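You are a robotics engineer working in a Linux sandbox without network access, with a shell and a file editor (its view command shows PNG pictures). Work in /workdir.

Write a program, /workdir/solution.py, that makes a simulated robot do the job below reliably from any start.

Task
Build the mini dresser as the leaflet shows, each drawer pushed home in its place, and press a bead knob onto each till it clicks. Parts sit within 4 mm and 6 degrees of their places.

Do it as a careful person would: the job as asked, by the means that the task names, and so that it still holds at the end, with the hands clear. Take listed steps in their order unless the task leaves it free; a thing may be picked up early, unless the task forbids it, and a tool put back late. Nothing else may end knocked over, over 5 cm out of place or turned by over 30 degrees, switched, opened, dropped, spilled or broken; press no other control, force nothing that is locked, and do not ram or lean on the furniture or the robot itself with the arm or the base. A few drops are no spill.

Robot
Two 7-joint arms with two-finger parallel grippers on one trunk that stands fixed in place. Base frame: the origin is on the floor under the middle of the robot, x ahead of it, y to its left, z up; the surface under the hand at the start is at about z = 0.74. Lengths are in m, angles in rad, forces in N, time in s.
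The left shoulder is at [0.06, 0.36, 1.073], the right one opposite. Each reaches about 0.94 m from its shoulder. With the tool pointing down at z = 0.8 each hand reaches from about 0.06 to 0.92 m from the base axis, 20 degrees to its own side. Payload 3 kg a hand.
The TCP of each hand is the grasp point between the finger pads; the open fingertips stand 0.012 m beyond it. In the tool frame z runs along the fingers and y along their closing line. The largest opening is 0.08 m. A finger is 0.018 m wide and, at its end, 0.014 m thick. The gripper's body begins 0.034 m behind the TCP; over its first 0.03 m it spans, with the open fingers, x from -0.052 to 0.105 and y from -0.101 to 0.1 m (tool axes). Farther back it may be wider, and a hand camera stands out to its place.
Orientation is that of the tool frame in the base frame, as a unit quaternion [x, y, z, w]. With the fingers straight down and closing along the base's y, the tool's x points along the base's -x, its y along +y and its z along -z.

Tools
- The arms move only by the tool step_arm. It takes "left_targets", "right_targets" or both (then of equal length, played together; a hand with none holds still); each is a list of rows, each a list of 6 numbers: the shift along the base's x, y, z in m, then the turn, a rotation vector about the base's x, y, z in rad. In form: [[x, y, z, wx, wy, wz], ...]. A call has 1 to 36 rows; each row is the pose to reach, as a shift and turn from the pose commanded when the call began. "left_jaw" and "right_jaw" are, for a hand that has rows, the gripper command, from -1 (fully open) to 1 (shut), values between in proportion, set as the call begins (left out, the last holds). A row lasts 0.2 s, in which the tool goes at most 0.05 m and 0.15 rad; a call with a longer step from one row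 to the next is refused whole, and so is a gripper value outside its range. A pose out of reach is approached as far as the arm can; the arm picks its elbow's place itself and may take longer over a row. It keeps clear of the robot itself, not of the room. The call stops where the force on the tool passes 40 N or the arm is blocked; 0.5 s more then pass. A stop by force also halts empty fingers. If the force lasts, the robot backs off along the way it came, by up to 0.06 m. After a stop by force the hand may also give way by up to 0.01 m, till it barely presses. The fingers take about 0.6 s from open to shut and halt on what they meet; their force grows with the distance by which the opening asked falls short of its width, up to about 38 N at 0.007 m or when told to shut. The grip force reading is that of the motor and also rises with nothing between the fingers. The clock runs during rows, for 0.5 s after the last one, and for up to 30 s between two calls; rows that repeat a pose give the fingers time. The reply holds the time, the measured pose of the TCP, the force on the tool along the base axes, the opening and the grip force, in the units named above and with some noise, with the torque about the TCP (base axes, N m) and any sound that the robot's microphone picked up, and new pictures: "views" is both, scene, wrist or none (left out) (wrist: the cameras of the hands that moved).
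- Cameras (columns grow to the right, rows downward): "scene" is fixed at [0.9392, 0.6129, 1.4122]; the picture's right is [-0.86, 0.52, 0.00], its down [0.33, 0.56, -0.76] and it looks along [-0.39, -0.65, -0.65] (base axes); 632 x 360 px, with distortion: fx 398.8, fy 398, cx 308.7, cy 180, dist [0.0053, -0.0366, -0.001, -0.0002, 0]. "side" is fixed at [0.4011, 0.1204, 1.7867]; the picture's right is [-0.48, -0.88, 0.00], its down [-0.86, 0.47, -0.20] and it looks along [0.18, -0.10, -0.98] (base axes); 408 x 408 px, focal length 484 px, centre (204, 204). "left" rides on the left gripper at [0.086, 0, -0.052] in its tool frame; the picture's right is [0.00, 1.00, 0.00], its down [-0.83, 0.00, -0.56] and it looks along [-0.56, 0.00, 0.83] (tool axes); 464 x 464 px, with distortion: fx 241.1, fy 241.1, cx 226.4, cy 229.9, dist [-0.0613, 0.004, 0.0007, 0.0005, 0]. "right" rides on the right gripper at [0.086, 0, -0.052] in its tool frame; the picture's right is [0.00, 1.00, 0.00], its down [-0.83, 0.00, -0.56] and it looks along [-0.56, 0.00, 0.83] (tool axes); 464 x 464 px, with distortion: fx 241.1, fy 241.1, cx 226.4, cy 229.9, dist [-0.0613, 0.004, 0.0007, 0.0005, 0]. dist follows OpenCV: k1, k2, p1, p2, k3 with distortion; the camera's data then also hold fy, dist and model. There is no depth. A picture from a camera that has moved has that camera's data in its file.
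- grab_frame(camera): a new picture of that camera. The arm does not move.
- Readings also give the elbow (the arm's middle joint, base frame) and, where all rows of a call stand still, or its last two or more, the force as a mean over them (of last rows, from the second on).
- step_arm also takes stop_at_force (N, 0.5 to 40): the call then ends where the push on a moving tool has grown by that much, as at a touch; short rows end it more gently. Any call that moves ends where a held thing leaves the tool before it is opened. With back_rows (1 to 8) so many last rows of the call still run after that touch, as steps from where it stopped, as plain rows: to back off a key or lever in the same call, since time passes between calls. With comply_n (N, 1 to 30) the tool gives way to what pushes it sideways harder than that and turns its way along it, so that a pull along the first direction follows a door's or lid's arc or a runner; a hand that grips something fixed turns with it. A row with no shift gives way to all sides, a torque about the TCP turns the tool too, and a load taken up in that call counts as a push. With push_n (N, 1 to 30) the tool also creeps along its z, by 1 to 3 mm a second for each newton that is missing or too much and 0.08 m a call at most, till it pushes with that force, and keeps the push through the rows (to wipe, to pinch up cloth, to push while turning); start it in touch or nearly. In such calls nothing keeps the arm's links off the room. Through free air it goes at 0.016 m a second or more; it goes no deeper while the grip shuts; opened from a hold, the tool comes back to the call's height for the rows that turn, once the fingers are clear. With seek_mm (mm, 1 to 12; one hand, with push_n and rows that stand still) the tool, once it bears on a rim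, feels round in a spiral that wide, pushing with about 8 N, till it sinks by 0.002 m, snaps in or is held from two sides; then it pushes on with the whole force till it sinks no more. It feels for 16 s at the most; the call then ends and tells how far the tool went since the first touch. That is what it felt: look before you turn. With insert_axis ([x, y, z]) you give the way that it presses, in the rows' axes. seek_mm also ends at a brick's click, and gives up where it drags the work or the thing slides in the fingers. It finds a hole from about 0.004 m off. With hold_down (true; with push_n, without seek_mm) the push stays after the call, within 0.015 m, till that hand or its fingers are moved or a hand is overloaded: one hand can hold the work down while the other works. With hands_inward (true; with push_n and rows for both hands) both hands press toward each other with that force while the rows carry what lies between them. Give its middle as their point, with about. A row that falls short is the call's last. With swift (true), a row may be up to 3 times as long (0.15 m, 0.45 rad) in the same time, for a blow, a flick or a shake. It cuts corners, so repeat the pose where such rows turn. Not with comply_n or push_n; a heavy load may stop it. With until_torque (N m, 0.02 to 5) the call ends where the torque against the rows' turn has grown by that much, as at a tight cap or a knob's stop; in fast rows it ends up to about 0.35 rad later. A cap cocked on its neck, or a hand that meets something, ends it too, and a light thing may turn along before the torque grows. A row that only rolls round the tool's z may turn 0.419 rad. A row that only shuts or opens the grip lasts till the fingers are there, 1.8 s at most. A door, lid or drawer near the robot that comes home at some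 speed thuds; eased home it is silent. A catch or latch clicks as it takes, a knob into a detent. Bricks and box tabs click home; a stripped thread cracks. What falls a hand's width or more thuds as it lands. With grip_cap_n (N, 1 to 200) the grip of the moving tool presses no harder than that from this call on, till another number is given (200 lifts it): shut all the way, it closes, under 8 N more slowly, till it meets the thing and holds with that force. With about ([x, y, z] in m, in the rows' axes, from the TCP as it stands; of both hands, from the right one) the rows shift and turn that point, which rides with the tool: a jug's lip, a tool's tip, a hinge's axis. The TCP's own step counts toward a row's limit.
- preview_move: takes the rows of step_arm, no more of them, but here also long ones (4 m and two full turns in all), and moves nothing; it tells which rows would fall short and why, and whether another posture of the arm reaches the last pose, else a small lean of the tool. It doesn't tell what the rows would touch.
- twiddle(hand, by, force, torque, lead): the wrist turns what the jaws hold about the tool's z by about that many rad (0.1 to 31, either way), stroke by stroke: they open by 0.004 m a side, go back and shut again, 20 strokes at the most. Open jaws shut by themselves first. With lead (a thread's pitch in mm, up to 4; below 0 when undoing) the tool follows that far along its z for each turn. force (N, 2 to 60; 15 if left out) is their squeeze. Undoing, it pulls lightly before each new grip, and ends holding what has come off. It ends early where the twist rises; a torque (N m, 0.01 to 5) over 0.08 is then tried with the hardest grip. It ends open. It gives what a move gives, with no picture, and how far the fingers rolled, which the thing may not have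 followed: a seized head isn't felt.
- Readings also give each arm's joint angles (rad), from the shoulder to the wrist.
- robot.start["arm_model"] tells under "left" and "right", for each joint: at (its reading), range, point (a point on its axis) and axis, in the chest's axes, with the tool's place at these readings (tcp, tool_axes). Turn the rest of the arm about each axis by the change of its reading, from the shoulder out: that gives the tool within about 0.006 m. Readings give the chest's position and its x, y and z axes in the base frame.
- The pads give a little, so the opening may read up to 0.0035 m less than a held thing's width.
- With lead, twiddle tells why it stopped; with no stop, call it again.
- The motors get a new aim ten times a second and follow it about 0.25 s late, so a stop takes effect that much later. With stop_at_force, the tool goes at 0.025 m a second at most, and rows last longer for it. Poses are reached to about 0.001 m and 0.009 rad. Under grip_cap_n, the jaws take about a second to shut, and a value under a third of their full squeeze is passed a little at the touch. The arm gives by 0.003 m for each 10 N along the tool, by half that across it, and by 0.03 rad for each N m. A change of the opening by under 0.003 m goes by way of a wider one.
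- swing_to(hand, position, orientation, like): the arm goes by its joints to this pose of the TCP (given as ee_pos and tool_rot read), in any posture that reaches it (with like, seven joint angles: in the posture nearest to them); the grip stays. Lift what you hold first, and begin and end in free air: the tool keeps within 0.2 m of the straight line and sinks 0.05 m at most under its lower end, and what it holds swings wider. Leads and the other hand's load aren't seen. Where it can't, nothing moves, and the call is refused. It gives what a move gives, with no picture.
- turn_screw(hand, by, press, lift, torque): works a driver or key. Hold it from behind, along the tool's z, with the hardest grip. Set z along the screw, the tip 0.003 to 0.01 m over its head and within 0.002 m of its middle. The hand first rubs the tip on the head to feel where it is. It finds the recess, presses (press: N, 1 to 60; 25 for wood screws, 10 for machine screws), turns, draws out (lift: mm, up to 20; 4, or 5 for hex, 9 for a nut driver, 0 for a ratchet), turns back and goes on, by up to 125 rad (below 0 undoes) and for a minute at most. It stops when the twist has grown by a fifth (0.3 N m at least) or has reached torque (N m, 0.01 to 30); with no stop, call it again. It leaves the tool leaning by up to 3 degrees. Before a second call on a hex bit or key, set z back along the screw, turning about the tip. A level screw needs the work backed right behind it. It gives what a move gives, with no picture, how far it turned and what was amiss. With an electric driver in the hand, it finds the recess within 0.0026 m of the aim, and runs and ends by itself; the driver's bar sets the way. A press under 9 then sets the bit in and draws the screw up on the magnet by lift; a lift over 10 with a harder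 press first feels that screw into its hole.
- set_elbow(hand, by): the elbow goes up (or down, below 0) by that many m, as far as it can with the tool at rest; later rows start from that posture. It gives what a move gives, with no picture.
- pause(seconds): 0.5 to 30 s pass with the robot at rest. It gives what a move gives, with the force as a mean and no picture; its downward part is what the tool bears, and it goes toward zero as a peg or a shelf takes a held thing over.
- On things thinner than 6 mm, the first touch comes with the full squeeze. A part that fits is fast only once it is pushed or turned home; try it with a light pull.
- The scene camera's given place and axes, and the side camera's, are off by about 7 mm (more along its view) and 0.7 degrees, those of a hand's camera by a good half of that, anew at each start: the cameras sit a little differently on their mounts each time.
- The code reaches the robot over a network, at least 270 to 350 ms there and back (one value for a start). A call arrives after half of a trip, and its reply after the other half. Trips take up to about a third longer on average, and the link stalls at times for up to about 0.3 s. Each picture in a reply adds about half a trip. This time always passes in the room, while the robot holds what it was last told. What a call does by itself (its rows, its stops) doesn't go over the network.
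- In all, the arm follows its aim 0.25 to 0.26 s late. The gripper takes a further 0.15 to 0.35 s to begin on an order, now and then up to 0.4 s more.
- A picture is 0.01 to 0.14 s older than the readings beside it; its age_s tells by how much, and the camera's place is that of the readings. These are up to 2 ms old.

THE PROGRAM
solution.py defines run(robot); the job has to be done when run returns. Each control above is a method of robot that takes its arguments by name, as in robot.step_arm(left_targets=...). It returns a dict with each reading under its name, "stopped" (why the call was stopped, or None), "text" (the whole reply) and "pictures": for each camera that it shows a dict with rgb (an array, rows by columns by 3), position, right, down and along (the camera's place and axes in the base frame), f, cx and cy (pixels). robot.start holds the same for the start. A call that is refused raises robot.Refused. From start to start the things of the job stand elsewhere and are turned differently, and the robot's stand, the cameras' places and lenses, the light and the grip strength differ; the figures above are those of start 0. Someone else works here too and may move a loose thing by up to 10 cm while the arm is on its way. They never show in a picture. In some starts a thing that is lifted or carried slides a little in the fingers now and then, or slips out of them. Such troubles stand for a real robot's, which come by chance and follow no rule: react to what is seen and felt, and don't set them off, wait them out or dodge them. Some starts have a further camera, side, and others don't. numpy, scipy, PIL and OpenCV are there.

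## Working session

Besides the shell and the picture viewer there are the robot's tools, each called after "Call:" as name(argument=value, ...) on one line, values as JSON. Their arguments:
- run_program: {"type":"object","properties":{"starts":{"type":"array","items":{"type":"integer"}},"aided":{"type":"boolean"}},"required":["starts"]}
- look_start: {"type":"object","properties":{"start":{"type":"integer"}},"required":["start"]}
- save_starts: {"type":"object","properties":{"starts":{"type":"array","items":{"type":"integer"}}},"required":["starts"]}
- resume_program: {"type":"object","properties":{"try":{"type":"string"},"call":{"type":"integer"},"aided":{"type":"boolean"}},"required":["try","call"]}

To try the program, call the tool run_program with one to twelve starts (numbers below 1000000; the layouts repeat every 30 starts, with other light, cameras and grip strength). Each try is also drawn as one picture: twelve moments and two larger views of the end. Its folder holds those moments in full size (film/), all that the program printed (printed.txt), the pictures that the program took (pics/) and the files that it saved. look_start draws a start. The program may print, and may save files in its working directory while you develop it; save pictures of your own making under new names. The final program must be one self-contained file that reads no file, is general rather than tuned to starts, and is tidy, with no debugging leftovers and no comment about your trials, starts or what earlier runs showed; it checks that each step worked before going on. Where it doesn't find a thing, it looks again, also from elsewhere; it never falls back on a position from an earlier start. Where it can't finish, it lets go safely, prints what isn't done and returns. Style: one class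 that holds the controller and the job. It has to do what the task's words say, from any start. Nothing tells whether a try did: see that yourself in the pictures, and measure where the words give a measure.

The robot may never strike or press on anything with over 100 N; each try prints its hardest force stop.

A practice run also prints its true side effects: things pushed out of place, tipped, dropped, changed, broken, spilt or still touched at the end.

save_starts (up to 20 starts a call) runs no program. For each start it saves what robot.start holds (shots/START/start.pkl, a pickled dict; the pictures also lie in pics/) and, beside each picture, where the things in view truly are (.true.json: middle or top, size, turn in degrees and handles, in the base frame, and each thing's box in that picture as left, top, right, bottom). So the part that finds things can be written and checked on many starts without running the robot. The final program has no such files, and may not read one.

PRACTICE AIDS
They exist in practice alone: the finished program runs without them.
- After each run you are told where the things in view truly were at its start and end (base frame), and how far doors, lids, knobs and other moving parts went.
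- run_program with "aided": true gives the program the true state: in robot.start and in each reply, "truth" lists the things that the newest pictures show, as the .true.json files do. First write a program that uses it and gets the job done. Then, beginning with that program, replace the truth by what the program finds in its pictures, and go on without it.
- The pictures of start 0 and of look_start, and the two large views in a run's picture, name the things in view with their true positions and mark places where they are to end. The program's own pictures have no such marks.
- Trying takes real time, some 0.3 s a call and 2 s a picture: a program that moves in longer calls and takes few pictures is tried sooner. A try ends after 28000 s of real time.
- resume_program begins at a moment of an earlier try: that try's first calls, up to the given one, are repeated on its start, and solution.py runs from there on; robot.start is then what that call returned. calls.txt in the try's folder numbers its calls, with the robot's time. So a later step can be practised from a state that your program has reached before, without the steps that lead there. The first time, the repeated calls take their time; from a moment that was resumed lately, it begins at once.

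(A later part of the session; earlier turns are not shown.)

```bash
cd /workdir/w && ls && wc -l src/*.py && cat lv.py
```

```text
a.png
b.png
build.py
c.png
cal.py
col.py
cor0.pkl
cors.pkl
data1.py
geo.py
head.py
ik.py
k1.py
k2.py
lg.py
lv.py
m0.png
m1.png
m1.py
m2.png
m2.py
mock.py
mont.py
proto.py
proto1.py
proto2.py
proto3.py
proto4.py
rec.py
src
t1.py
t2.py
t3.py
t4.py
t5.py
t6.py
t7.py
t8.py
t9.py
up.py
vt.py
vt_add.py
  275 src/a_geo.py
   65 src/b_kit.py
  156 src/c_fit.py
  663 src/d_robot.py
    2 src/t_models.py
 1161 total
# lv.py run [regex of step] [-a all calls] [-f fits]
import sys,re
from vt import *
np.set_printoptions(suppress=True,precision=1,linewidth=200,formatter={'float':lambda x:'%.1f'%x})
def extra(t): return ' | '.join(l for l in t.split('\n') if not l.startswith(('left_','right_','chest','time_s','stops so far'))).replace('the force on the tool changed by as much as was asked','TOUCH').split('; the commanded')[0]
def show(run,pat='.',allc=False,fits=False):
    L=load(run,False); step='survey'; n=-1; P=np.eye(4); K=make_kit(); truth=None
    for e in L:
        if e[0]!='mark':
            n+=1; r=e[2]
            if r.get('pictures'): truth=r.get('truth')
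            if not re.search(pat,step): continue
            t=r.get('refused') or extra(r.get('text',''))
            if e[0]=='step_arm':
                h='left' if 'left_targets' in e[1] else 'right'
                if 'refused' in r: print('  #%d'%n,t); continue
                if allc or (t and 'TOUCH' not in t) :
                    T=frame(r[h+'_ee_pos'],Rot.from_quat(r[h+'_tool_rot']).as_matrix())
                    print('  #%d %.0fs %s r%d'%(n,r['time_s'],h[0],len(e[1][h+'_targets'])),coordinates(inverse(P)@T,-70 if h=='left' else 70),'F',np.array(r[h+'_wrist_force']),'w%.1f'%(r[h+'_gripper_width']*1e3),t[:230],('q '+str(np.round(r[h+'_joint angles'],2).tolist())) if t and 'TOUCH' not in t and 'heard' not in t else '')
            elif e[0]=='preview_move' and 'short' in t: print('  #%d preview'%n,t[:200])
            continue
        a=e[2]
        if a[0]=='step': step=a[1]
        if a[0] in('cal','fit') and a[1]=='plinth' and a[3] is not None: P=a[3]
        if not re.search(pat,step): continue
        if a[0] in('aim','view','anchor','short','mount'): continue
        if a[0] in('fit','spot','cal'):
            if fits or a[4]<0.4 or a[0]=='spot':
                ref=P@K[a[1]].seat; o=offset(ref,a[3]); tr=''
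                if truth:
                    c=apply(a[3],(K[a[1]].corners.min(0)+K[a[1]].corners.max(0))/2); t=min(truth,key=lambda t:np.linalg.norm(t['centre']-c)); tr='err %s'%((c-t['centre'])*1e3)
                print('   %s %s %.2f v%s'%(a[0],a[1],a[4],a[5]),'seat' if abs(o[:3]).max()<120 else 'at',o if abs(o[:3]).max()<120 else offset(P,a[3]),tr)
        else: print(('#%d '%n if a[0]=='step' else '   ')+' '.join(str(np.array(x)).replace('\n','') if not isinstance(x,(str,float,np.floating)) else ('%.2f'%x if not isinstance(x,str) else x) for x in a))
def pic(run,num,name=None,reach=None,s=2,kind=None):
    L=load(run,False); K=make_kit(); files={c:sorted(glob.glob('/workdir/runs/%s/pics/*_%s.png'%(run,c)),key=lambda f:int(os.path.basename(f).split('_')[0])) for c in('left','right')}
    pics={}; V=None; best=None
    for e in L:
        if e[0]!='mark':
            for c,p in (e[2].get('pictures') or {}).items():
                if c in files: pics[c]=(p,files[c].pop(0))
        elif e[2][0]=='view' and e[2][1]==num:
            a=e[2]; p,f=pics[a[2]]; p=dict(p,rgb=cv2.imread(f)[...,::-1].copy()); V=develop(p); V.raw=p['rgb']; V.camera=a[3]; V.file=f
            for pose,o in a[4]: b=copy(hand_shape(round(o))); b.pose=pose; V.blind.append(b)
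        elif e[2][0]=='anchor' and e[2][1]==num: V.camera=e[2][2]
        elif e[2][0] in('fit','spot','cal') and num in e[2][5] and (name is None or e[2][1]==name): best=e[2]
    if best:
        for k,p in best[6].items(): K[k].pose=p
        it=K[best[1]]; it.pose=best[3]; it.prior=best[2]
        return V,it,[k for k in K.values() if k.pose is not None and k is not it]
    return V,None,[]
def over(run,num,name=None,s=2,half=None,gain=1):
    V,it,oth=pic(run,num,name)
    im=draw(V,[it],oth,s=s) if it else cv2.resize(V.raw,None,fx=s,fy=s)
    if gain!=1: im=(255*(im/255.)**(1/gain)).astype(np.uint8)
    if half:
        c=np.clip(project(V,it.pose[None,:3,3])[0].astype(int),half,464-half); im=im[(c[1]-half)*s:(c[1]+half)*s,(c[0]-half)*s:(c[0]+half)*s]
    return im[::-1,::-1]
if __name__=='__main__':
    A=[a for a in sys.argv[1:] if a[0]!='-']
    show(A[0],A[1] if A[1:] else '.','-a' in sys.argv,'-f' in sys.argv)
```

```bash
cd /workdir/w && cat src/a_geo.py src/b_kit.py
```

```text
from contextlib import suppress
from copy import copy
from functools import lru_cache
from itertools import combinations, product, takewhile
from types import SimpleNamespace

import cv2
import numpy as np
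from scipy.spatial import ConvexHull
from scipy.spatial.transform import Rotation

MM = 0.001
DEG = np.pi / 180
UNITS = np.repeat([MM, DEG], 3)
X, Y, Z = np.eye(3)
DOWN = np.diag([-1.0, 1.0, -1.0])


# ---------------------------------------------------------------- poses

def frame(position=(0, 0, 0), rotation=np.eye(3)):
    pose = np.eye(4)
    pose[:3, :3], pose[:3, 3] = rotation, position
    return pose


def twist(vector):
    """Pose from a shift and a rotation vector."""
    return frame(vector[:3], cv2.Rodrigues(np.array(vector[3:], float))[0])


def at(x=0.0, y=0.0, z=0.0, yaw=0.0, pitch=0.0, roll=0.0):
    """Pose from millimetres and degrees."""
    return frame(np.array([x, y, z]) * MM, Rotation.from_euler('ZYX', [yaw, pitch, roll], degrees=True).as_matrix())


def tool(x=0.0, y=0.0, z=0.0, yaw=0.0, tilt=0.0, roll=0.0):
    """Hand pointing down, turned by yaw, then leaned towards +x by tilt and towards +y by roll (mm, degrees)."""
    turn = Rotation.from_euler('XYZ', [roll, -tilt, yaw], degrees=True).as_matrix()
    return frame(np.array([x, y, z]) * MM, turn @ DOWN)


def coordinates(pose, middle):
    """The arguments of tool for a pose, with the yaw within half a turn of middle."""
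    roll, tilt, yaw = Rotation.from_matrix(pose[:3, :3] @ DOWN).as_euler('XYZ', degrees=True)
    return np.r_[pose[:3, 3] / MM, (yaw - middle + 180) % 360 + middle - 180, -tilt, roll]


def inverse(pose):
    return frame(-pose[:3, 3] @ pose[:3, :3], pose[:3, :3].T)


def apply(pose, points):
    return np.asarray(points) @ pose[:3, :3].T + pose[:3, 3]


def moved(pose, shift):
    return frame(pose[:3, 3] + shift, pose[:3, :3])


def raised(pose, height):
    return moved(pose, height * MM * Z)


def gap(start, end):
    """Shift and rotation vector that lead from one pose to another."""
    return np.r_[end[:3, 3] - start[:3, 3], Rotation.from_matrix(end[:3, :3] @ start[:3, :3].T).as_rotvec()]


def offset(reference, pose):
    """Shift in mm and turn in degrees of a pose, in the axes of a reference."""
    return gap(np.eye(4), inverse(reference) @ pose) / UNITS


def apart(one, other):
    """Distance in mm and angle in degrees between two poses."""
    return np.linalg.norm(offset(one, other).reshape(2, 3), axis=1)


def unit(vectors):
    return vectors / (np.linalg.norm(vectors, axis=-1, keepdims=True) + 1e-12)


# ---------------------------------------------------------------- shapes

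# Typical log(R/G), log(G/B) of each material.
CHROMA = {'wood': (0.17, 0.23), 'white': (0.02, -0.05), 'yellow': (0.09, 0.69), 'orange': (0.45, 0.53),
          'teal': (-0.69, 0.1), 'blue': (-0.52, -0.47), 'purple': (0.35, -0.58), 'pink': (0.6, -0.33),
          'brown': (0.38, 0.1), 'groove': (0.09, 0.69), 'hand': (0.0, 0.0)}
PAINTS = list(CHROMA)


def solid(corners, paint, faces=None):
    """Convex body with corners in mm; faces may give the paint of the two faces across one axis."""
    corners = np.array(corners, float) * MM
    planes = np.unique(ConvexHull(corners).equations.round(7) + 0.0, axis=0)
    touches = np.abs(corners @ planes[:, :3].T + planes[:, 3]) < 1e-6
    edges = [(corners[i], corners[j]) for i, j in combinations(range(len(corners)), 2)
             if (touches[i] & touches[j]).sum() > 1]
    paints = np.full(len(planes), PAINTS.index(paint))
    if faces:
        paints[np.abs(planes[:, :3] @ faces[0]) > 0.99] = PAINTS.index(faces[1])
    return SimpleNamespace(corners=corners, planes=planes, edges=np.array(edges), paints=paints)


def box(x, y, z, paint, faces=None):
    """Each extent is a (low, high) pair or a half width."""
    return solid(list(product(*[span if np.ndim(span) else (-span, span) for span in (x, y, z)])), paint, faces)


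def thing(name, paint, solids, **more):
    corners = np.vstack([body.corners for body in solids])
    outline = np.vstack([np.linspace(a, b, int(np.linalg.norm(b - a) / (4 * MM)) + 2)
                         for body in solids for a, b in body.edges])
    return SimpleNamespace(name=name, paint=paint, solids=solids, corners=corners, outline=outline, pose=None,
                           loose=False, radius=np.linalg.norm(corners, axis=1).max(), **more)


def cast(things, origin, rays):
    """First surface met by each unit ray: distance, index of the thing, paint and normal."""
    hit = SimpleNamespace(depth=np.full(len(rays), 9.0), index=np.full(len(rays), -1),
                          paint=np.zeros(len(rays), int), normal=np.zeros((len(rays), 3)))
    for index, item in enumerate(things):
        start, local = apply(inverse(item.pose), origin), rays @ item.pose[:3, :3]
        near = np.flatnonzero(start @ start - (local @ start) ** 2 < item.radius ** 2)
        local = local[near]
        for body in item.solids if len(near) else ():
            slope = local @ body.planes[:, :3].T + 1e-12
            reach = -(body.planes[:, :3] @ start + body.planes[:, 3]) / slope
            enter = np.where(slope < 0, reach, -9.0)
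            first = enter.max(1)
            met = (first > 0) & (first < np.where(slope < 0, 9.0, reach).min(1)) & (first < hit.depth[near])
            face, ray = enter[met].argmax(1), near[met]
            hit.depth[ray], hit.index[ray], hit.paint[ray] = first[met], index, body.paints[face]
            hit.normal[ray] = body.planes[face, :3] @ item.pose[:3, :3].T
    return hit


def clearance(movers, things):
    """Least distance between two groups of things, up to 2 cm; negative where they overlap."""
    least = 0.02
    for pair in product(movers, things):
        if np.linalg.norm(pair[0].pose[:3, 3] - pair[1].pose[:3, 3]) < pair[0].radius + pair[1].radius + least:
            for one, other in pair, pair[::-1]:
                points = apply(inverse(one.pose) @ other.pose, other.outline)
                points = points[((points > one.corners.min(0) - least) & (points < one.corners.max(0) + least)).all(1)]
                for body in one.solids if len(points) else ():
                    least = min(least, (points @ body.planes[:, :3].T + body.planes[:, 3]).max(1).min())
    return least


# ---------------------------------------------------------------- pictures

MOUNT = frame([0.0863, 0, -0.0518], Rotation.from_euler('ZY', [90, 0], degrees=True).as_matrix())
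MOUNT[:3, :3] = Rotation.from_euler('Y', -34.22, degrees=True).as_matrix() @ MOUNT[:3, :3]


def viewpoint(target, distance, yaw=0.0, lean=0.0):
    """Tool pose whose camera looks at a point from a distance in mm."""
    pose = at(yaw=yaw) @ tool(tilt=lean)
    return moved(pose, target - apply(pose @ MOUNT, distance * MM * Z))


def project(view, points, camera=None):
    """Pixels of points in the base frame; points far outside the field of view are sent off the picture."""
    camera = view.camera if camera is None else camera
    local = (points - camera[:3, 3]) @ camera[:3, :3]
    x, y = np.clip(local[:, :2] / np.maximum(local[:, 2:], 1e-4), -1.5, 1.5).T
    k1, k2, p1, p2, k3 = view.distortion
    r = x * x + y * y
    radial = 1 + r * (k1 + r * (k2 + r * k3))
    return np.c_[x * radial + 2 * p1 * x * y + p2 * (r + 2 * x * x),
                 y * radial + 2 * p2 * x * y + p1 * (r + 2 * y * y)] * view.focal + view.centre


def sight(view, pixels):
    """Unit rays through pixels, in the base frame."""
    flat = ((np.reshape(pixels, (-1, 1, 2)) - view.centre) / view.focal).astype(np.float64)
    flat = cv2.undistortPoints(flat, np.eye(3), view.distortion).reshape(-1, 2)
    return unit(np.c_[flat, np.ones(len(flat))]) @ view.camera[:3, :3].T


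def on_level(view, pixels, height):
    """Where the rays through pixels meet a level plane."""
    rays, origin = sight(view, pixels), view.camera[:3, 3]
    return origin + rays * ((height - origin[2]) / np.minimum(rays[:, 2], -0.02))[:, None]


def develop(picture):
    """A picture with its lens data, its log-chroma planes and the pose that the robot gives for its camera."""
    rgb = cv2.GaussianBlur(picture['rgb'].astype(np.float32), (0, 0), 0.7)
    logs = np.log(cv2.GaussianBlur(rgb, (0, 0), 0.7) + 4)
    chroma = logs[..., :2] - logs[..., 1:]
    wooden = (np.abs(chroma - CHROMA['wood']) < 0.11).all(2)
    if wooden.mean() > 0.03:
        chroma += np.float32(CHROMA['wood']) - np.median(chroma[wooden], 0)
    chroma *= 0.7 / np.maximum(np.linalg.norm(chroma, axis=2, keepdims=True), 0.7)
    left, _, right = np.linalg.svd(np.array([picture['right'], picture['down'], picture['along']]).T)
    given = frame(picture['position'], left @ right)
    return SimpleNamespace(rgb=rgb, chroma=chroma, given=given, camera=given,
                           size=np.array(rgb.shape[1::-1]), centre=np.array([picture['cx'], picture['cy']]),
                           focal=np.array([picture['f'], picture.get('fy', picture['f'])]),
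                           distortion=np.array(picture.get('dist', np.zeros(5)), float), blind=[], masks={})


def find_edges(view, item, others, reach):
    """Pairs the visible edges of a thing with the edges in the picture within reach pixels of them.

    Returns points in the thing's frame, the pixels found for them, the edge normals there,
    and how many points were looked for.
    """
    edges = np.vstack([body.edges for body in item.solids])
    ends = project(view, apply(item.pose, edges.reshape(-1, 3))).reshape(-1, 2, 2)
    length = np.linalg.norm(ends[:, 1] - ends[:, 0], axis=1)
    counts = np.where(length < 4, 0, np.clip(length / 4, 3, 30)).astype(int)
    which = np.repeat(np.arange(len(edges)), counts)
    share = np.concatenate([np.arange(1, count + 1) / (count + 1) for count in counts])
    direction = edges[which, 1] - edges[which, 0]
    local = edges[which, 0] + share[:, None] * direction
    points, tangent, origin = apply(item.pose, local), unit(direction) @ item.pose[:3, :3].T, view.camera[:3, 3]
    pixels, distance = project(view, points), np.linalg.norm(points - origin, axis=1)
    aside = unit(np.cross(tangent, points - origin)) * (1.3 * distance / view.focal[0])[:, None]
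    scene = [item] + others + view.blind
    on, before, after = (cast(scene, origin, unit(points + side * aside - origin)) for side in (0, -1, 1))
    mine = [(hit.index == 0) & (hit.depth < distance + 0.02) for hit in (before, after)]
    step = np.array(list(CHROMA.values()))
    step = step[after.paint] - step[before.paint]
    contrast = np.linalg.norm(step, axis=1)
    differ = ((before.paint != after.paint) | ((before.normal * after.normal).sum(1) < 0.8)
              | (np.abs(before.depth - after.depth) > 0.02))
    keep = ((on.depth > distance - 0.7 * MM) & (mine[0] | mine[1]) & differ
            & (pixels > 4).all(1) & (pixels < view.size - 5).all(1))
    for hit in before, after:
        keep &= (hit.index == 0) | (hit.depth > distance - 3 * MM)
    if reach > 2.5 and (keep & (contrast > 0.3)).sum() > 0.3 * keep.sum():
        keep &= contrast > 0.3
    local, points, pixels, step, contrast = (a[keep] for a in (local, points, pixels, step, contrast))
    if not keep.any():
        return local, pixels, pixels, 0
    along = unit(project(view, points + tangent[keep] * 1e-4) - pixels)
    normal = along[:, ::-1] * [1, -1]
    normal *= np.sign(((project(view, points + aside[keep]) - pixels) * normal).sum(1))[:, None]

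    offsets = np.arange(-reach - 2, reach + 2.01, 0.5)

    def profile(image):
        line = pixels[:, None] + offsets[:, None] * normal[:, None]
        return np.mean([cv2.remap(image, (line + side * along[:, None]).astype(np.float32), None, cv2.INTER_CUBIC,
                                  borderMode=cv2.BORDER_REPLICATE) for side in (-1, 0, 1)], 0)

    rgb, chroma = profile(view.rgb), profile(view.chroma)
    slope = np.linalg.norm(rgb[:, 2:] - rgb[:, :-2], axis=2)[:, 2:-2]
    peak = (slope[:, 1:-1] >= slope[:, :-2]) & (slope[:, 1:-1] >= slope[:, 2:]) & (slope[:, 1:-1] > 2.5)
    fitting = ((chroma[:, 8:] - chroma[:, :-8]) * step[:, None]).sum(2) / (contrast[:, None] ** 2 + 1e-9)
    fitting = np.where(contrast[:, None] > 0.3, np.clip(fitting - 0.05, 0, 0.6), 1)
    merit = peak * np.sqrt(slope[:, 1:-1]) * fitting * np.exp(-0.5 * (offsets[4:-4] / reach) ** 2)
    row, best = np.arange(len(merit)), merit.argmax(1)
    a, b, c = (slope[row, best + i] for i in range(3))
    shift = offsets[4:-4][best] + 0.25 * (a - c) / np.minimum(a - 2 * b + c, -1e-6)
    found = merit[row, best] > 0
    return local[found], (pixels + shift[:, None] * normal)[found], normal[found], len(found)


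def solve(misfit, spread, guess, scale):
    """Robust least squares for pixel misfits, with a prior of the given spread about zero."""
    free = np.flatnonzero(spread)
    guess = guess.copy()
    errors = misfit(guess)
    slopes = np.array([(misfit(guess + 1e-6 * np.eye(len(guess))[i]) - errors) * 1e6 for i in free])
    prior, change = 1 / np.asarray(spread)[free] ** 2, np.zeros(len(free))
    for width in scale * np.array([3, 2, 1.5, 1, 1, 1]):
        weighted = slopes / (1 + ((errors + change @ slopes) / width) ** 2) / max(scale, 0.7) ** 2
        change = -np.linalg.solve(weighted @ slopes.T + np.diag(prior), weighted @ errors + prior * guess[free])
    guess[free] += change
    return guess


# ---------------------------------------------------------------- the kit

def clipped(a, b, cut_a, cut_b):
    """Outline of a rectangle with half sizes a and b whose corners are cut off."""
    return [(u * s, v * t) for u, v in ((a, b - cut_b), (a - cut_a, b)) for s in (-1, 1) for t in (-1, 1)]


def grooves(level, half):
    """The four grooves of the plinth or the top, as dark marks on its face."""
    z = (level - 0.02, level + 0.02)
    return ([box((-45.5, 35.5), (y - half, y + half), z, 'groove') for y in (-60.5, 0, 60.5)]
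            + [box((41.5 - half, 41.5 + half), 64, z, 'groove')])


def panel_shape(half, rails=()):
    body = solid([(x, y, z) for x, z in clipped(half, 57, 2, 2) for y in (-2.5, 2.5)], 'wood', (Y, 'purple'))
    return [body] + [solid([(x * end, y * side, z) for x, z in ((34, -4), (27.5, 1)) for end in (-1, 1)
                            for y in (2.5, 8.5)], 'wood') for side in rails]


def drawer_shape(paint):
    return [box((-37.5, -32.5), 27, 21, paint), box((42.5, 45.5), 26, (-21, 14), paint),
            box((-32.5, 45.5), (23, 26), (-21, 14), paint), box((-32.5, 45.5), (-26, -23), (-21, 14), paint),
            box((-32.5, 42.5), 23, (-20.9, -18), paint, (Z, 'white')), box((-44.8, -37.5), 2.1, 2.1, 'brown')]


def bead_shape():
    rings = ((8.5, 8.1), (-5, 8.1), (-8.6, 5.7))
    return [solid([(x, y, z) for x, r in rings for y, z in clipped(r, r, 0.586 * r, 0.586 * r)], 'brown')]


def make_kit():
    """The parts by name. Each has its seat in the plinth's frame: top centre, x to the back, y to the left."""
    shelf = [solid([(x, y, z) for x, y in clipped(41.5, 27, 7, 2.5) for z in (-2.5, 2.5)], 'wood', (Z, 'white'))]
    top = [box(53, 76, 6, 'yellow'), box(6.5, 22, (6, 21), 'wood')] + grooves(-6, 5.5)
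    kit = [thing('plinth', 'yellow', [box(53, 76, (-18, 0), 'yellow')] + grooves(0, 3), seat=at(), rest=18),
           thing('back panel', 'purple', panel_shape(63.5), seat=at(41.5, 0, 43, yaw=90), rest=57),
           thing('right panel', 'purple', panel_shape(40, [1]), seat=at(-5, -60.5, 43), rest=57),
           thing('middle panel', 'purple', panel_shape(40, [1, -1]), seat=at(-5, 0, 43), rest=57),
           thing('left panel', 'purple', panel_shape(40, [-1]), seat=at(-5, 60.5, 43), rest=57),
           thing('right shelf', 'white', shelf, seat=at(-3.5, -30.25, 46.5), rest=11.5),
           thing('left shelf', 'white', shelf, seat=at(-3.5, 30.25, 46.5), rest=11.5),
           thing('top', 'yellow', top, seat=at(0, 0, 98), rest=6)]
    places = {'pink': (30.25, 21), 'teal': (-30.25, 21), 'orange': (30.25, 70), 'blue': (-30.25, 70)}
    kit += [thing(f'{paint} drawer', paint, drawer_shape(paint), seat=at(-6.5, y, z), rest=21)
            for paint, (y, z) in places.items()]
    kit += [thing(f'{paint} knob', 'brown', bead_shape(), seat=at(-53, y, z), rest=8.1)
            for paint, (y, z) in places.items()]
    return {part.name: part for part in kit}


@lru_cache(None)
def hand_shape(opening):
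    """The gripper with its camera and wrist, in the tool frame; opening in mm."""
    half = opening / 2
    shank = ((9.5, 1, -7), (9.5, 15, -7), (12, 3, -35), (12, 28, -35))
    fingers = [body for side in (-1, 1) for body in (
        box(9.5, sorted((side * half, side * (half + 14))), (-7, 12), 'hand'),
        solid([(x * end, side * (half + y), z) for x, y, z in shank for end in (-1, 1)], 'hand'))]
    palm = solid([(x * end, y, z) for x, z in ((20, -34), (30, -90)) for end in (-1, 1) for y in (-101, 101)], 'hand')
    camera = solid([(x, y, z) for x, z in ((96, -46), (113, -70), (95, -83), (77, -59)) for y in (-13, 13)], 'hand')
    return thing('hand', 'hand', fingers + [palm, camera, box((-52, -20), 17, (-90, -43), 'hand'),
                                            box(50, 50, (-240, -90), 'hand')])
```

```bash
cd /workdir/w && cat src/c_fit.py; cat rec.py build.py
```

```text
# ---------------------------------------------------------------- finding and measuring

def refine(item, views, others, spread, reaches=(6, 3, 1.5, 1.5)):
    """Moves a thing onto its edges in the pictures; spread is its doubt in mm and degrees along its own axes.

    Returns the share of its visible edges that were found in place.
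    """
    spread = spread * UNITS
    prior, guess, support = item.pose, np.zeros(6), 0.0
    for reach in reaches:
        found = [find_edges(view, item, others, reach) for view in views]

        def misfit(change):
            pose = prior @ twist(change)
            return np.concatenate([((project(view, apply(pose, local)) - pixels) * normals).sum(1)
                                   for view, (local, pixels, normals, _) in zip(views, found)])

        guess = solve(misfit, spread, guess, max(0.35, reach / 5))
        item.pose = prior @ twist(guess)
        support = (np.abs(misfit(guess)) < 0.8).sum() / max(sum(edges[3] for edges in found), 12)
    return support


def paint_mask(view, paint):
    """True where a picture shows this paint."""
    if paint not in view.masks:
        a, b = view.chroma[..., 0], view.chroma[..., 1]
        light = np.clip(view.rgb.max(2), 0, 255).astype(np.uint8)
        if paint == 'white':
            mask = np.linalg.norm(view.chroma - CHROMA['white'], axis=2) < 0.14
        elif paint == 'brown':
            mask = (light < 0.75 * cv2.medianBlur(light, 81)) & (a > b + 0.03) & (a > 0.15) & (b > -0.05) & (a < 0.55)
        else:
            hues = np.array([np.arctan2(*CHROMA[name][::-1]) for name in PAINTS[2:8]])
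            mask = np.cos(np.arctan2(b, a)[..., None] - hues).argmax(2) == PAINTS.index(paint) - 2
            mask &= np.hypot(a, b) > (0.53 if paint in ('yellow', 'orange') else 0.35)
            if paint == 'yellow':
                mask &= light > 0.55 * cv2.dilate(light, np.ones((7, 7)))
        view.masks[paint] = mask
    return view.masks[paint]


def overlap(item, view, others):
    """How well a thing accounts for its paint in the picture, from 0 to 1."""
    corners = project(view, apply(item.pose, item.corners))
    low, high = corners.min(0), corners.max(0)
    margin = 0.1 * (high - low).max()
    low, high = np.maximum(low - margin, 0).astype(int), np.minimum(high + margin, view.size).astype(int)
    if (high - low < 5).any():
        return 0.0
    step = int(np.sqrt((high - low).prod() / 1500)) + 1
    pixels = np.mgrid[low[0]:high[0]:step, low[1]:high[1]:step].reshape(2, -1).T
    hit = cast([item] + others + view.blind, view.camera[:3, 3], sight(view, pixels))
    due = (hit.index == 0) & (hit.paint == PAINTS.index(item.paint))
    seen = paint_mask(view, item.paint)[pixels[:, 1], pixels[:, 0]] & (hit.index <= 0)
    return (due & seen).sum() / max((due | seen).sum(), 30)


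def halves(view, pixels, floor):
    """Splits a patch in which two things may touch."""
    flat = on_level(view, pixels, floor)[:, :2]
    flat -= flat.mean(0)
    first = flat @ np.linalg.eigh(flat.T @ flat)[1][:, 1] > 0
    for _ in range(8):
        one, other = flat[first].mean(0), flat[~first].mean(0)
        first = (flat - (one + other) / 2) @ (one - other) > 0
    return [pixels[first], pixels[~first]]


def patches(view, paint, others, floor):
    """Pixels of each patch of a paint that the other things do not account for."""
    labels = cv2.connectedComponents(paint_mask(view, paint).astype(np.uint8), connectivity=4)[1]
    for label in 1 + np.flatnonzero(np.bincount(labels.ravel())[1:] > 25):
        whole = np.argwhere(labels == label)[:, ::-1]
        for pixels in [whole] + (halves(view, whole, floor) if paint == 'yellow' else []):
            sample = pixels[::len(pixels) // 100 + 1]
            if (cast(others + view.blind, view.camera[:3, 3], sight(view, sample)).index < 0).mean() > 0.4:
                yield pixels


def standing_guesses(item, view, pixels, floor):
    """Poses of a panel on edge whose top edge bounds a patch."""
    foot = view.camera[:2, 3]
    flat = (on_level(view, pixels, floor + 2 * item.rest * MM)[:, :2] - foot).astype(np.float32)
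    hull = cv2.approxPolyDP(cv2.convexHull(flat), 4 * MM, True)[:, 0]
    a, b = max(zip(hull, np.roll(hull, -1, 0)), key=lambda side: np.linalg.det(side))
    along = unit(b - a)
    middle = foot + (a + b) / 2 + 3 * MM * along[::-1] * [1, -1]
    if abs(np.linalg.norm(b - a) / np.ptp(item.corners[:, 0]) - 1) > 0.25:
        return []
    along *= np.sign(along @ item.seat[:2, 0])
    return [at(*middle / MM, floor / MM + item.rest, np.arctan2(along[1], along[0]) / DEG)]


def lying_guesses(item, view, pixels, floor):
    """Poses of a thing at rest, one for each turn, whose outline is centred on a patch."""
    def middle(points):
        hull = cv2.moments(cv2.convexHull(points.astype(np.float32)))
        return on_level(view, np.array([hull['m10'], hull['m01']]) / (hull['m00'] + 1e-9), level)[0], hull['m00']

    level = floor + item.rest * MM
    centre, area = middle(pixels)
    guesses = []
    for yaw in range(-180, 180, 10):
        pose = moved(at(yaw=yaw), centre)
        drawn, due = middle(project(view, apply(pose, item.corners)))
        if 0.45 < area / (due + 1) < 1.5:
            guesses.append(moved(pose, centre - drawn))
    return guesses


def spot(item, view, others, floor, allowed=lambda position: True):
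    """Searches a whole picture for a thing at rest. Returns a score from 0 to 1 and the best pose."""
    trial, found = copy(item), [(0.0, None)]
    standing = item.paint == 'purple'

    def rated(pose):
        trial.pose = pose
        return overlap(trial, view, others)

    for pixels in patches(view, item.paint, others, floor):
        guesses = (standing_guesses if standing else lying_guesses)(item, view, pixels, floor)
        if guesses and allowed(guesses[0][:3, 3]):
            guess = max(guesses, key=rated)
            for yaw in [0] if standing else range(0, 360, 45 if item.paint == 'brown' else 180):
                if rated(guess @ at(yaw=yaw)) > 0.3:
                    support = refine(trial, [view], others, (8, 8, 1, 0, 0, 15), (10, 5, 2.5, 1.5))
                    found.append((support * overlap(trial, view, others), trial.pose))
    return max(found, key=lambda pair: pair[0])


def calibrate(views, plinth):
    """Fits the camera's error on its mount together with the plinth's pose. Returns the error and the support."""
    spread = np.r_[(4, 4, 4, 0.8, 0.8, 0.8) * UNITS, (20, 20, 2, 0, 0, 5) * UNITS]
    prior, guess = plinth.pose, np.zeros(12)
    for reach in 16, 8, 4, 2, 1.5:
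        found = [find_edges(view, plinth, [], reach) for view in views]

        def misfit(change):
            mount, pose = twist(change[:6]), prior @ twist(change[6:])
            return np.concatenate([((project(view, apply(pose, local), view.given @ mount) - pixels) * normals).sum(1)
                                   for view, (local, pixels, normals, _) in zip(views, found)])

        guess = solve(misfit, spread, guess, max(0.3, reach / 5))
        plinth.pose = prior @ twist(guess[6:])
        for view in views:
            view.camera = view.given @ twist(guess[:6])
    return twist(guess[:6]), (np.abs(misfit(guess)) < 0.8).sum() / max(sum(edges[3] for edges in found), 12)


def shade(view, pose, points):
    """Mean brightness at points given in mm in a thing's frame."""
    pixels = project(view, apply(pose, np.array(points) * MM)).astype(np.float32)
    return cv2.remap(view.rgb, pixels[None], None, cv2.INTER_LINEAR, borderMode=cv2.BORDER_REPLICATE).mean()


# ---- development recorder (not part of the final program) ----
import pickle as _pickle, time as _time


class _Rec:
    def __init__(s, robot):
        s._r = robot; s.Refused = robot.Refused; s.start = robot.start
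        s.log = [('start', {}, s._slim(robot.start), _time.time(), _time.process_time())]

    def _slim(s, r):
        r = dict(r)
        r['pictures'] = {k: {a: b for a, b in p.items() if a != 'rgb'} for k, p in (r.get('pictures') or {}).items()}
        return r

    def __getattr__(s, name):
        def call(**kw):
            try:
                r = getattr(s._r, name)(**kw)
            except s.Refused as e:
                s.log.append((name, kw, {'refused': str(e)}, _time.time(), _time.process_time())); raise
            s.log.append((name, kw, s._slim(r), _time.time(), _time.process_time()))
            return r
        return call

    def mark(s, *a):
        s.log.append(('mark', {}, a, _time.time(), _time.process_time()))

    def save(s):
        _pickle.dump(s.log, open('log.pkl', 'wb'))
import sys,re
src=''.join(open('/workdir/w/src/%s.py'%f).read() for f in('a_geo','b_kit','c_fit','d_robot'))
if 'final' in sys.argv:
    src='\n'.join(l for l in src.split('\n') if not l.endswith('#DBG')); src=re.sub(r'\n{4,}','\n\n\n',src)
else: src+=open('/workdir/w/rec.py').read()
compile(src,'solution.py','exec'); open('/workdir/solution.py','w').write(src); print(src.count('\n'),'lines')
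```

```bash
cd /workdir/w && sed -n 1,340p src/d_robot.py
```

```text
# ---------------------------------------------------------------- the robot

BOARD_HEIGHT = 0.748
ATTEMPTS = 2
FOUND = 0.3
FRONT = (-180, 40)
HANDOVER = (-160, 0)


class DresserBuilder:
    """The left hand assembles. The right hand watches it and passes it the parts that lie on the right.

    A step that goes wrong raises RuntimeError and is begun again from what the cameras then show.
    """

    def __init__(self, robot):
        self.robot = robot
        self.kit = make_kit()
        self.plinth = self.kit['plinth']
        self.built = []
        self.left, self.right = self.hands = [
            SimpleNamespace(name=name, side=side, mount=np.eye(4), bias=np.zeros(3), load=None)
            for name, side in (('left', 1), ('right', -1))]
        self.read(robot.start)
        for hand in self.hands:
            self.view(hand, robot.start)
            hand.aim = hand.pose

    # ------------------------------------------------------------ moving

    def read(self, reply):
        self.text = reply['text']
        for hand in self.hands:
            turn = Rotation.from_quat(reply[f'{hand.name}_tool_rot']).as_matrix()
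            hand.force = np.array(reply[f'{hand.name}_wrist_force'])
            hand.opening = reply[f'{hand.name}_gripper_width'] / MM
            self.update(hand, frame(reply[f'{hand.name}_ee_pos'] + hand.bias, turn))

    @staticmethod
    def update(hand, pose):
        hand.pose = pose
        if hand.load:
            hand.load.pose = pose @ hand.hold

    @staticmethod
    def route(hand, poses, pace, eased=True):
        """Poses that lead through the given ones, at most pace mm and a fifth as many degrees apart."""
        stops, path = [coordinates(pose, -70 * hand.side) for pose in poses], []
        for start, end in zip(stops, stops[1:]):
            rows = max(np.linalg.norm(end[:3] - start[:3]) / pace, np.abs(end[3:] - start[3:]).sum() / 8)
            if rows > 0.001:
                share = np.linspace(0, 1, int(rows * (1.5 if eased else 1)) + 2)[1:]
                share = share * share * (3 - 2 * share) if eased else share
                path += [tool(*(start + part * (end - start))) for part in share]
        return path or poses[-1:]

    def play(self, hand, path, **options):
        """Sends a path to the arm and keeps track of the commanded pose. Returns whether it ended at a touch."""
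        while path:
            rows = list(takewhile(lambda row: np.linalg.norm(row[3:]) < 2.8, (gap(hand.aim, p) for p in path[:36])))
            reply = self.robot.step_arm(**{f'{hand.name}_targets': [row.tolist() for row in rows]}, **options)
            self.read(reply)
            touched = 'changed by as much as was asked' in self.text
            if touched:
                line = unit(rows[-1][:3])
                hand.aim = moved(hand.aim, line * (line @ gap(hand.aim, hand.pose)[:3]))
            elif reply['stopped'] or 'out of reach' in self.text:
                hand.aim = hand.pose
                self.mark('short', hand.name, self.text)  #DBG
            else:
                hand.aim, path = path[len(rows) - 1], path[len(rows):]
                if np.linalg.norm(hand.force) < 2 and np.abs(rows[-1][:3]).max() > 3 * MM:
                    error = gap(hand.aim, hand.pose) * (1 if (apart(hand.aim, hand.pose) > (3, 1.5)).any() else 0.2)
                    hand.aim = frame(hand.aim[:3, 3] + error[:3], twist(error)[:3, :3] @ hand.aim[:3, :3])
            self.mark('aim', hand.name, hand.aim, hand.pose, touched)  #DBG
            if hand.load and (hand.opening < hand.width - 2.5 or 'left the tool' in self.text):
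                part, hand.load = hand.load, None
                part.loose = True
                raise RuntimeError(f'the {part.name} slipped out of the fingers')
            if reply['stopped'] and not touched:
                raise RuntimeError(f'the {hand.name} arm was stopped')
            if touched or 'out of reach' in self.text:
                return touched
        return False

    def move(self, hand, *poses, pace=45, **options):
        return self.play(hand, self.route(hand, [hand.aim, *poses], pace), **options)

    def feel(self, hand, goal, force, pace):
        """Goes straight towards a pose, pace mm a row, till the given force is met."""
        return self.play(hand, self.route(hand, [hand.aim, goal], pace, eased=False), stop_at_force=force)

    @staticmethod
    def jaw(hand, opening):
        return {} if opening is None else {f'{hand.name}_jaw': 1 - opening / 40}

    def open(self, hand, opening):
        """Sets the fingers' opening in mm; 0 grips."""
        hand.load = None
        self.play(hand, [hand.aim] * 2, **self.jaw(hand, opening))

    @staticmethod
    def body(hand, pose=None, opening=0):
        shape = copy(hand_shape(round(max(opening, hand.opening) if pose is None else opening)))
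        shape.pose = hand.pose if pose is None else pose
        return shape

    def around(self, *parts):
        """The located parts other than these."""
        return [other for other in self.kit.values()
                if other.pose is not None and not other.loose and not any(other is part for part in parts)]

    def room(self, hand, pose, opening, ignore=None):
        """Clearance in mm of the hand and its load at a pose."""
        movers = [self.body(hand, pose, opening)]
        if hand.load:
            movers.append(copy(hand.load))
            movers[1].pose = pose @ hand.hold
        things = self.around(hand.load, ignore) + [self.body(other) for other in self.hands if other is not hand]
        lowest = min(apply(mover.pose, mover.corners)[:, 2].min() for mover in movers)
        return min(clearance(movers, things), lowest - self.floor() + 8 * MM) / MM

    def travel(self, hand, goal, opening=None):
        """Goes to a pose by the lowest way that is free."""
        widest = max(hand.opening, opening or 0)
        margin = min(self.room(hand, hand.aim, widest), self.room(hand, goal, widest), 9) - 1
        start, end = (coordinates(pose, -70 * hand.side) for pose in (hand.aim, goal))
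        ways = [[goal]]
        for height in max(start[2], end[2]) + np.array([0, 25, 55, 95, 140]):
            up, over = (tool(*stop[:2], height, *stop[3:]) for stop in (start, end))
            turn = (start[3:] + end[3:]) / 2
            ways += [[up, *corner, over, goal] for corner in (
                [], [tool(start[0], end[1], height, *turn)], [tool(end[0], start[1], height, *turn)])]
        for way in ways:
            if all(self.room(hand, pose, widest) > margin for pose in self.route(hand, [hand.aim, *way], 12, False)):
                return self.move(hand, *way, **self.jaw(hand, opening))
        raise RuntimeError(f'the {hand.name} hand has no free way')

    def reaches(self, hand, *poses):
        path = self.route(hand, [hand.aim, *poses], 45, False)
        rows = [gap(hand.aim, pose).tolist() for pose in path[::-4][::-1]]
        try:
            return 'fall short' not in self.robot.preview_move(**{f'{hand.name}_targets': rows})['text']
        except self.robot.Refused:
            return False

    # ------------------------------------------------------------ looking

    def floor(self):
        return BOARD_HEIGHT if self.plinth.pose is None else self.plinth.pose[2, 3] - self.plinth.rest * MM

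    def site(self, x, y, z):
        """A point given in mm from the middle of the plinth's upper face."""
        return apply(self.plinth.pose, np.array([x, y, z]) * MM)

    def seat(self, part):
        return self.plinth.pose @ part.seat

    def on_board(self, position):
        x, y, _ = apply(inverse(self.plinth.pose), position) / MM
        return -330 < x < 95 and abs(y) < 480

    def view(self, hand, reply):
        view = develop(reply['pictures'][hand.name])
        view.camera = view.given @ hand.mount
        pose = view.given @ inverse(MOUNT)
        hand.bias = hand.bias + gap(hand.pose, pose)[:3]
        self.update(hand, pose)
        view.blind = [self.body(other) for other in self.hands]
        self.seen = getattr(self, 'seen', 0) + 1; view.number = self.seen; self.mark('view', view.number, hand.name, view.camera, [(h.pose, h.opening) for h in self.hands])  #DBG
        return view

    def look(self, hand, goal=None, opening=None):
        if goal is not None:
            self.travel(hand, goal, opening)
        return self.view(hand, self.robot.grab_frame(camera=hand.name))

    def fit(self, part, views, spread, reaches=(6, 3, 1.5, 1.5)):
        """Measures a part that is about where it is thought to be. Returns whether the pictures show it there."""
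        before, others = part.pose, self.around(part)
        score = refine(part, views, others, spread, reaches) * max(overlap(part, view, others) for view in views)
        self.note('fit', part, before, score, views)  #DBG
        if score < FOUND:
            part.pose = before
        return score >= FOUND

    def register(self, view):
        """Measures the plinth anew; what is built on it goes along."""
        before = self.plinth.pose
        if self.fit(self.plinth, [view], (1, 1, 0, 0, 0, 0.5), (4, 2, 1.5)):
            for part in self.built:
                part.pose = self.plinth.pose @ inverse(before) @ part.pose

    def watch(self):
        """Pictures from both hands, the right one's brought into line with the left one's by the plinth."""
        near, far = self.look(self.left), self.look(self.right)
        self.register(near)
        plinth = copy(self.plinth)
        if refine(plinth, [far], self.around(self.plinth), (1, 1, 1, 0, 0, 0), (4, 2, 1.5)) > FOUND:
            far.camera = moved(far.camera, gap(plinth.pose, self.plinth.pose)[:3])
        self.mark('anchor', far.number, far.camera)  #DBG
        return [near, far]

    def spot(self, part, view):
        """Searches a picture for a part at rest. Returns whether it was found."""
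        others = self.around(part)
        score, pose = spot(part, view, others, self.floor(), self.on_board)
        if score > 1.4 * FOUND:
            before = part.pose  #DBG
            part.pose, part.loose = pose, False
            self.note('spot', part, before, score, [view])  #DBG
        return score > 1.4 * FOUND

    def search(self, hand, parts, outlooks=()):
        """Looks over the hand's half of the board till the parts are found."""
        sweep = [viewpoint(self.site(x, y * hand.side, 0), distance, yaw * hand.side, -10) for x, y, distance, yaw in (
            (-130, 60, 280, 0), (-60, 270, 270, 0), (-60, 180, 250, -40), (-150, -60, 260, -30), (-170, 250, 240, 0))]
        for part in parts:
            part.loose = True
        for outlook in [*outlooks, *sweep]:
            view = self.look(hand, outlook, 80)
            parts = [part for part in parts if not self.spot(part, view)]
            if not parts:
                return
        raise RuntimeError('could not find the ' + ', '.join(part.name for part in parts))

    def survey(self):
        """Finds the plinth, and on it each hand camera's true place."""
        for x, y in (420, 0), (480, 0), (380, 60), (440, -100):
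            posts = {'left': tool(x, 330 + y, 1080, -15), 'right': tool(x, y - 220, 1080, 15)}
            views = {hand.name: self.look(hand, posts[hand.name], 80) for hand in self.hands}
            score, pose = max((spot(self.plinth, view, [], BOARD_HEIGHT) for view in views.values()),
                              key=lambda pair: pair[0])
            if score > 1.5 * FOUND:
                break
        else:
            raise RuntimeError('could not find the plinth')
        self.plinth.pose = pose @ at(yaw=0 if pose[0, 0] > 0 else 180)
        for hand, angles in ((self.right, (75, -70)), (self.left, (60, -90))):
            rounds = [views[hand.name]] + [
                self.look(hand, viewpoint(self.site(0, 0, 0), *stand))
                for stand in ((280, 0, -20), (255, angles[0]), (225, 0), (255, angles[1]))]
            hand.mount, support = calibrate(rounds, self.plinth)
            self.note('cal', self.plinth, None, support, rounds); self.mark('mount', hand.name, hand.mount)  #DBG
            if support < 0.4:
                raise RuntimeError(f'the {hand.name} camera could not be calibrated')
            if hand is self.right:
                self.travel(hand, self.plinth.pose @ tool(-150, -340, 250, 20))

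    def find_carcass(self):
        """Finds the panels, shelves and top. The uprights stand in their racks in the order in which they go in."""
        parts = [self.kit[name] for name in ('top', 'back panel', 'left panel', 'middle panel', 'right panel',
                                             'right shelf', 'left shelf')]
        self.search(self.left, parts, [viewpoint(self.site(*point), *stand) for point, stand in (
            ((0, 130, 20), (230, 0, 0)), ((-20, 220, 20), (260, -35, -10)), ((-20, 200, 20), (260, 35, -5)))])
        uprights, shelves = parts[2:5], parts[5:]
        for part, pose in zip(uprights, sorted((part.pose for part in uprights), key=lambda pose: -pose[1, 3])):
            part.pose = pose
        for part, pose in zip(shelves, sorted((part.pose for part in shelves), key=lambda pose: pose[0, 3])):
            part.pose = pose

    # ------------------------------------------------------------ handling

    def locate(self, hand, part):
        """Measures a part from above before it is gripped; searches for it if it is no longer there."""
        view = self.look(hand)
        if self.fit(part, [view], (5, 5, 1.5, 1, 1, 5)) and not (part.paint == 'brown' and hand is self.right):
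            return
        if not self.spot(part, view):
            part.loose = True
            if hand is self.left and part.paint not in ('yellow', 'white', 'purple'):
                raise RuntimeError(f'the {part.name} is not where it was put')
            self.search(hand, [part], [viewpoint(part.pose[:3, 3], 260, 0, -10)])
        elif part.paint == 'brown' and hand is self.right:
            self.orient_knob(part, view)

    def choose_grip(self, hand, part, grips):
        """The first of the grips that is free and within reach, with its width and the opening for it."""
        for grip, width, opening in grips:
            goal = part.pose @ grip
            fingers = self.body(hand, goal, opening)
            goal = moved(goal, Z * max(self.floor() + 1.5 * MM - apply(goal, fingers.corners)[:, 2].min(), 0))
            yaw = coordinates(goal, -70 * hand.side)[3]
            if (abs(yaw + 70 * hand.side) < 165 and goal[2, 2] < -0.7
                    and all(self.room(hand, raised(goal, height), opening, part) > 3 for height in (0, 20, 40, 65))
                    and self.reaches(hand, raised(goal, 65), goal)):
                return inverse(part.pose) @ goal, width, opening
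        raise RuntimeError(f'the {part.name} lies where it cannot be gripped')

    def pick(self, hand, part, grips, lift, stand_off=np.eye(4)):
        """Grips a part and lifts it. The grips are a function of the part, as its pose may change."""
        if hand.load is part:
            return
        if part.loose:
            self.search(hand, [part], [viewpoint(part.pose[:3, 3], 260, 0, -10)])
        for _ in range(5):
            (grip, width, opening), before = self.choose_grip(hand, part, grips(part)), part.pose
            self.travel(hand, raised(part.pose @ grip, 65) @ stand_off, opening)
            self.locate(hand, part)
            if (apart(before, part.pose) < (10, 8)).all():
                break
        else:
            raise RuntimeError(f'the {part.name} does not stay in one place')
        goal = part.pose @ grip
        self.move(hand, raised(goal, 45))
        self.move(hand, goal, pace=7, stop_at_force=4)
        if apart(hand.pose, goal)[0] < 2.5:
            self.open(hand, 0)
        if abs(hand.opening - width) > 3:
            self.open(hand, opening)
            self.move(hand, raised(hand.aim, 60))
            raise RuntimeError(f'the fingers did not close on the {part.name}')
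        miss = offset(hand.pose, goal)
        hand.load, hand.width, hand.hold = part, hand.opening, at(miss[0], 0, miss[2]) @ inverse(grip)
        hand.grip, hand.source, hand.clear = hand.hold, part.pose, opening
        self.move(hand, raised(hand.aim, lift), pace=12)

    def gauge(self, hand, views):
        """Measures how the load sits in the fingers. Returns how far it has slid, in mm and degrees."""
        part = hand.load
        across = np.abs(hand.hold[1, :3]) > 0.7
        spread = np.r_[np.where(across, 0.7, 5), np.where(across, 5, 0.7)]
        if not (self.fit(part, views, spread, (10, 5, 2.5, 1.5)) or self.fit(part, views, 3 * spread, (24, 12, 6, 3, 1.5))):
            raise RuntimeError(f'the {part.name} is not seen in the fingers')
        hand.hold = inverse(hand.pose) @ part.pose
        self.mark('slid', part.name, offset(hand.grip, hand.hold))  #DBG
        return apart(hand.grip, hand.hold)

    @staticmethod
    def bearing(hand, pose):
        """The tool pose that puts the load at a pose."""
        return pose @ inverse(hand.hold)

    def lower(self, hand, target, height, pace=2):
        """Lowers the load from a height onto a pose. Returns whether it got there; if not, lifts it again."""
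        self.move(hand, self.bearing(hand, raised(target, height)), pace=15)
        self.feel(hand, self.bearing(hand, raised(target, -2)), 4, pace)
        self.mark('lower', hand.load.name, offset(target, hand.load.pose), hand.force)  #DBG
```

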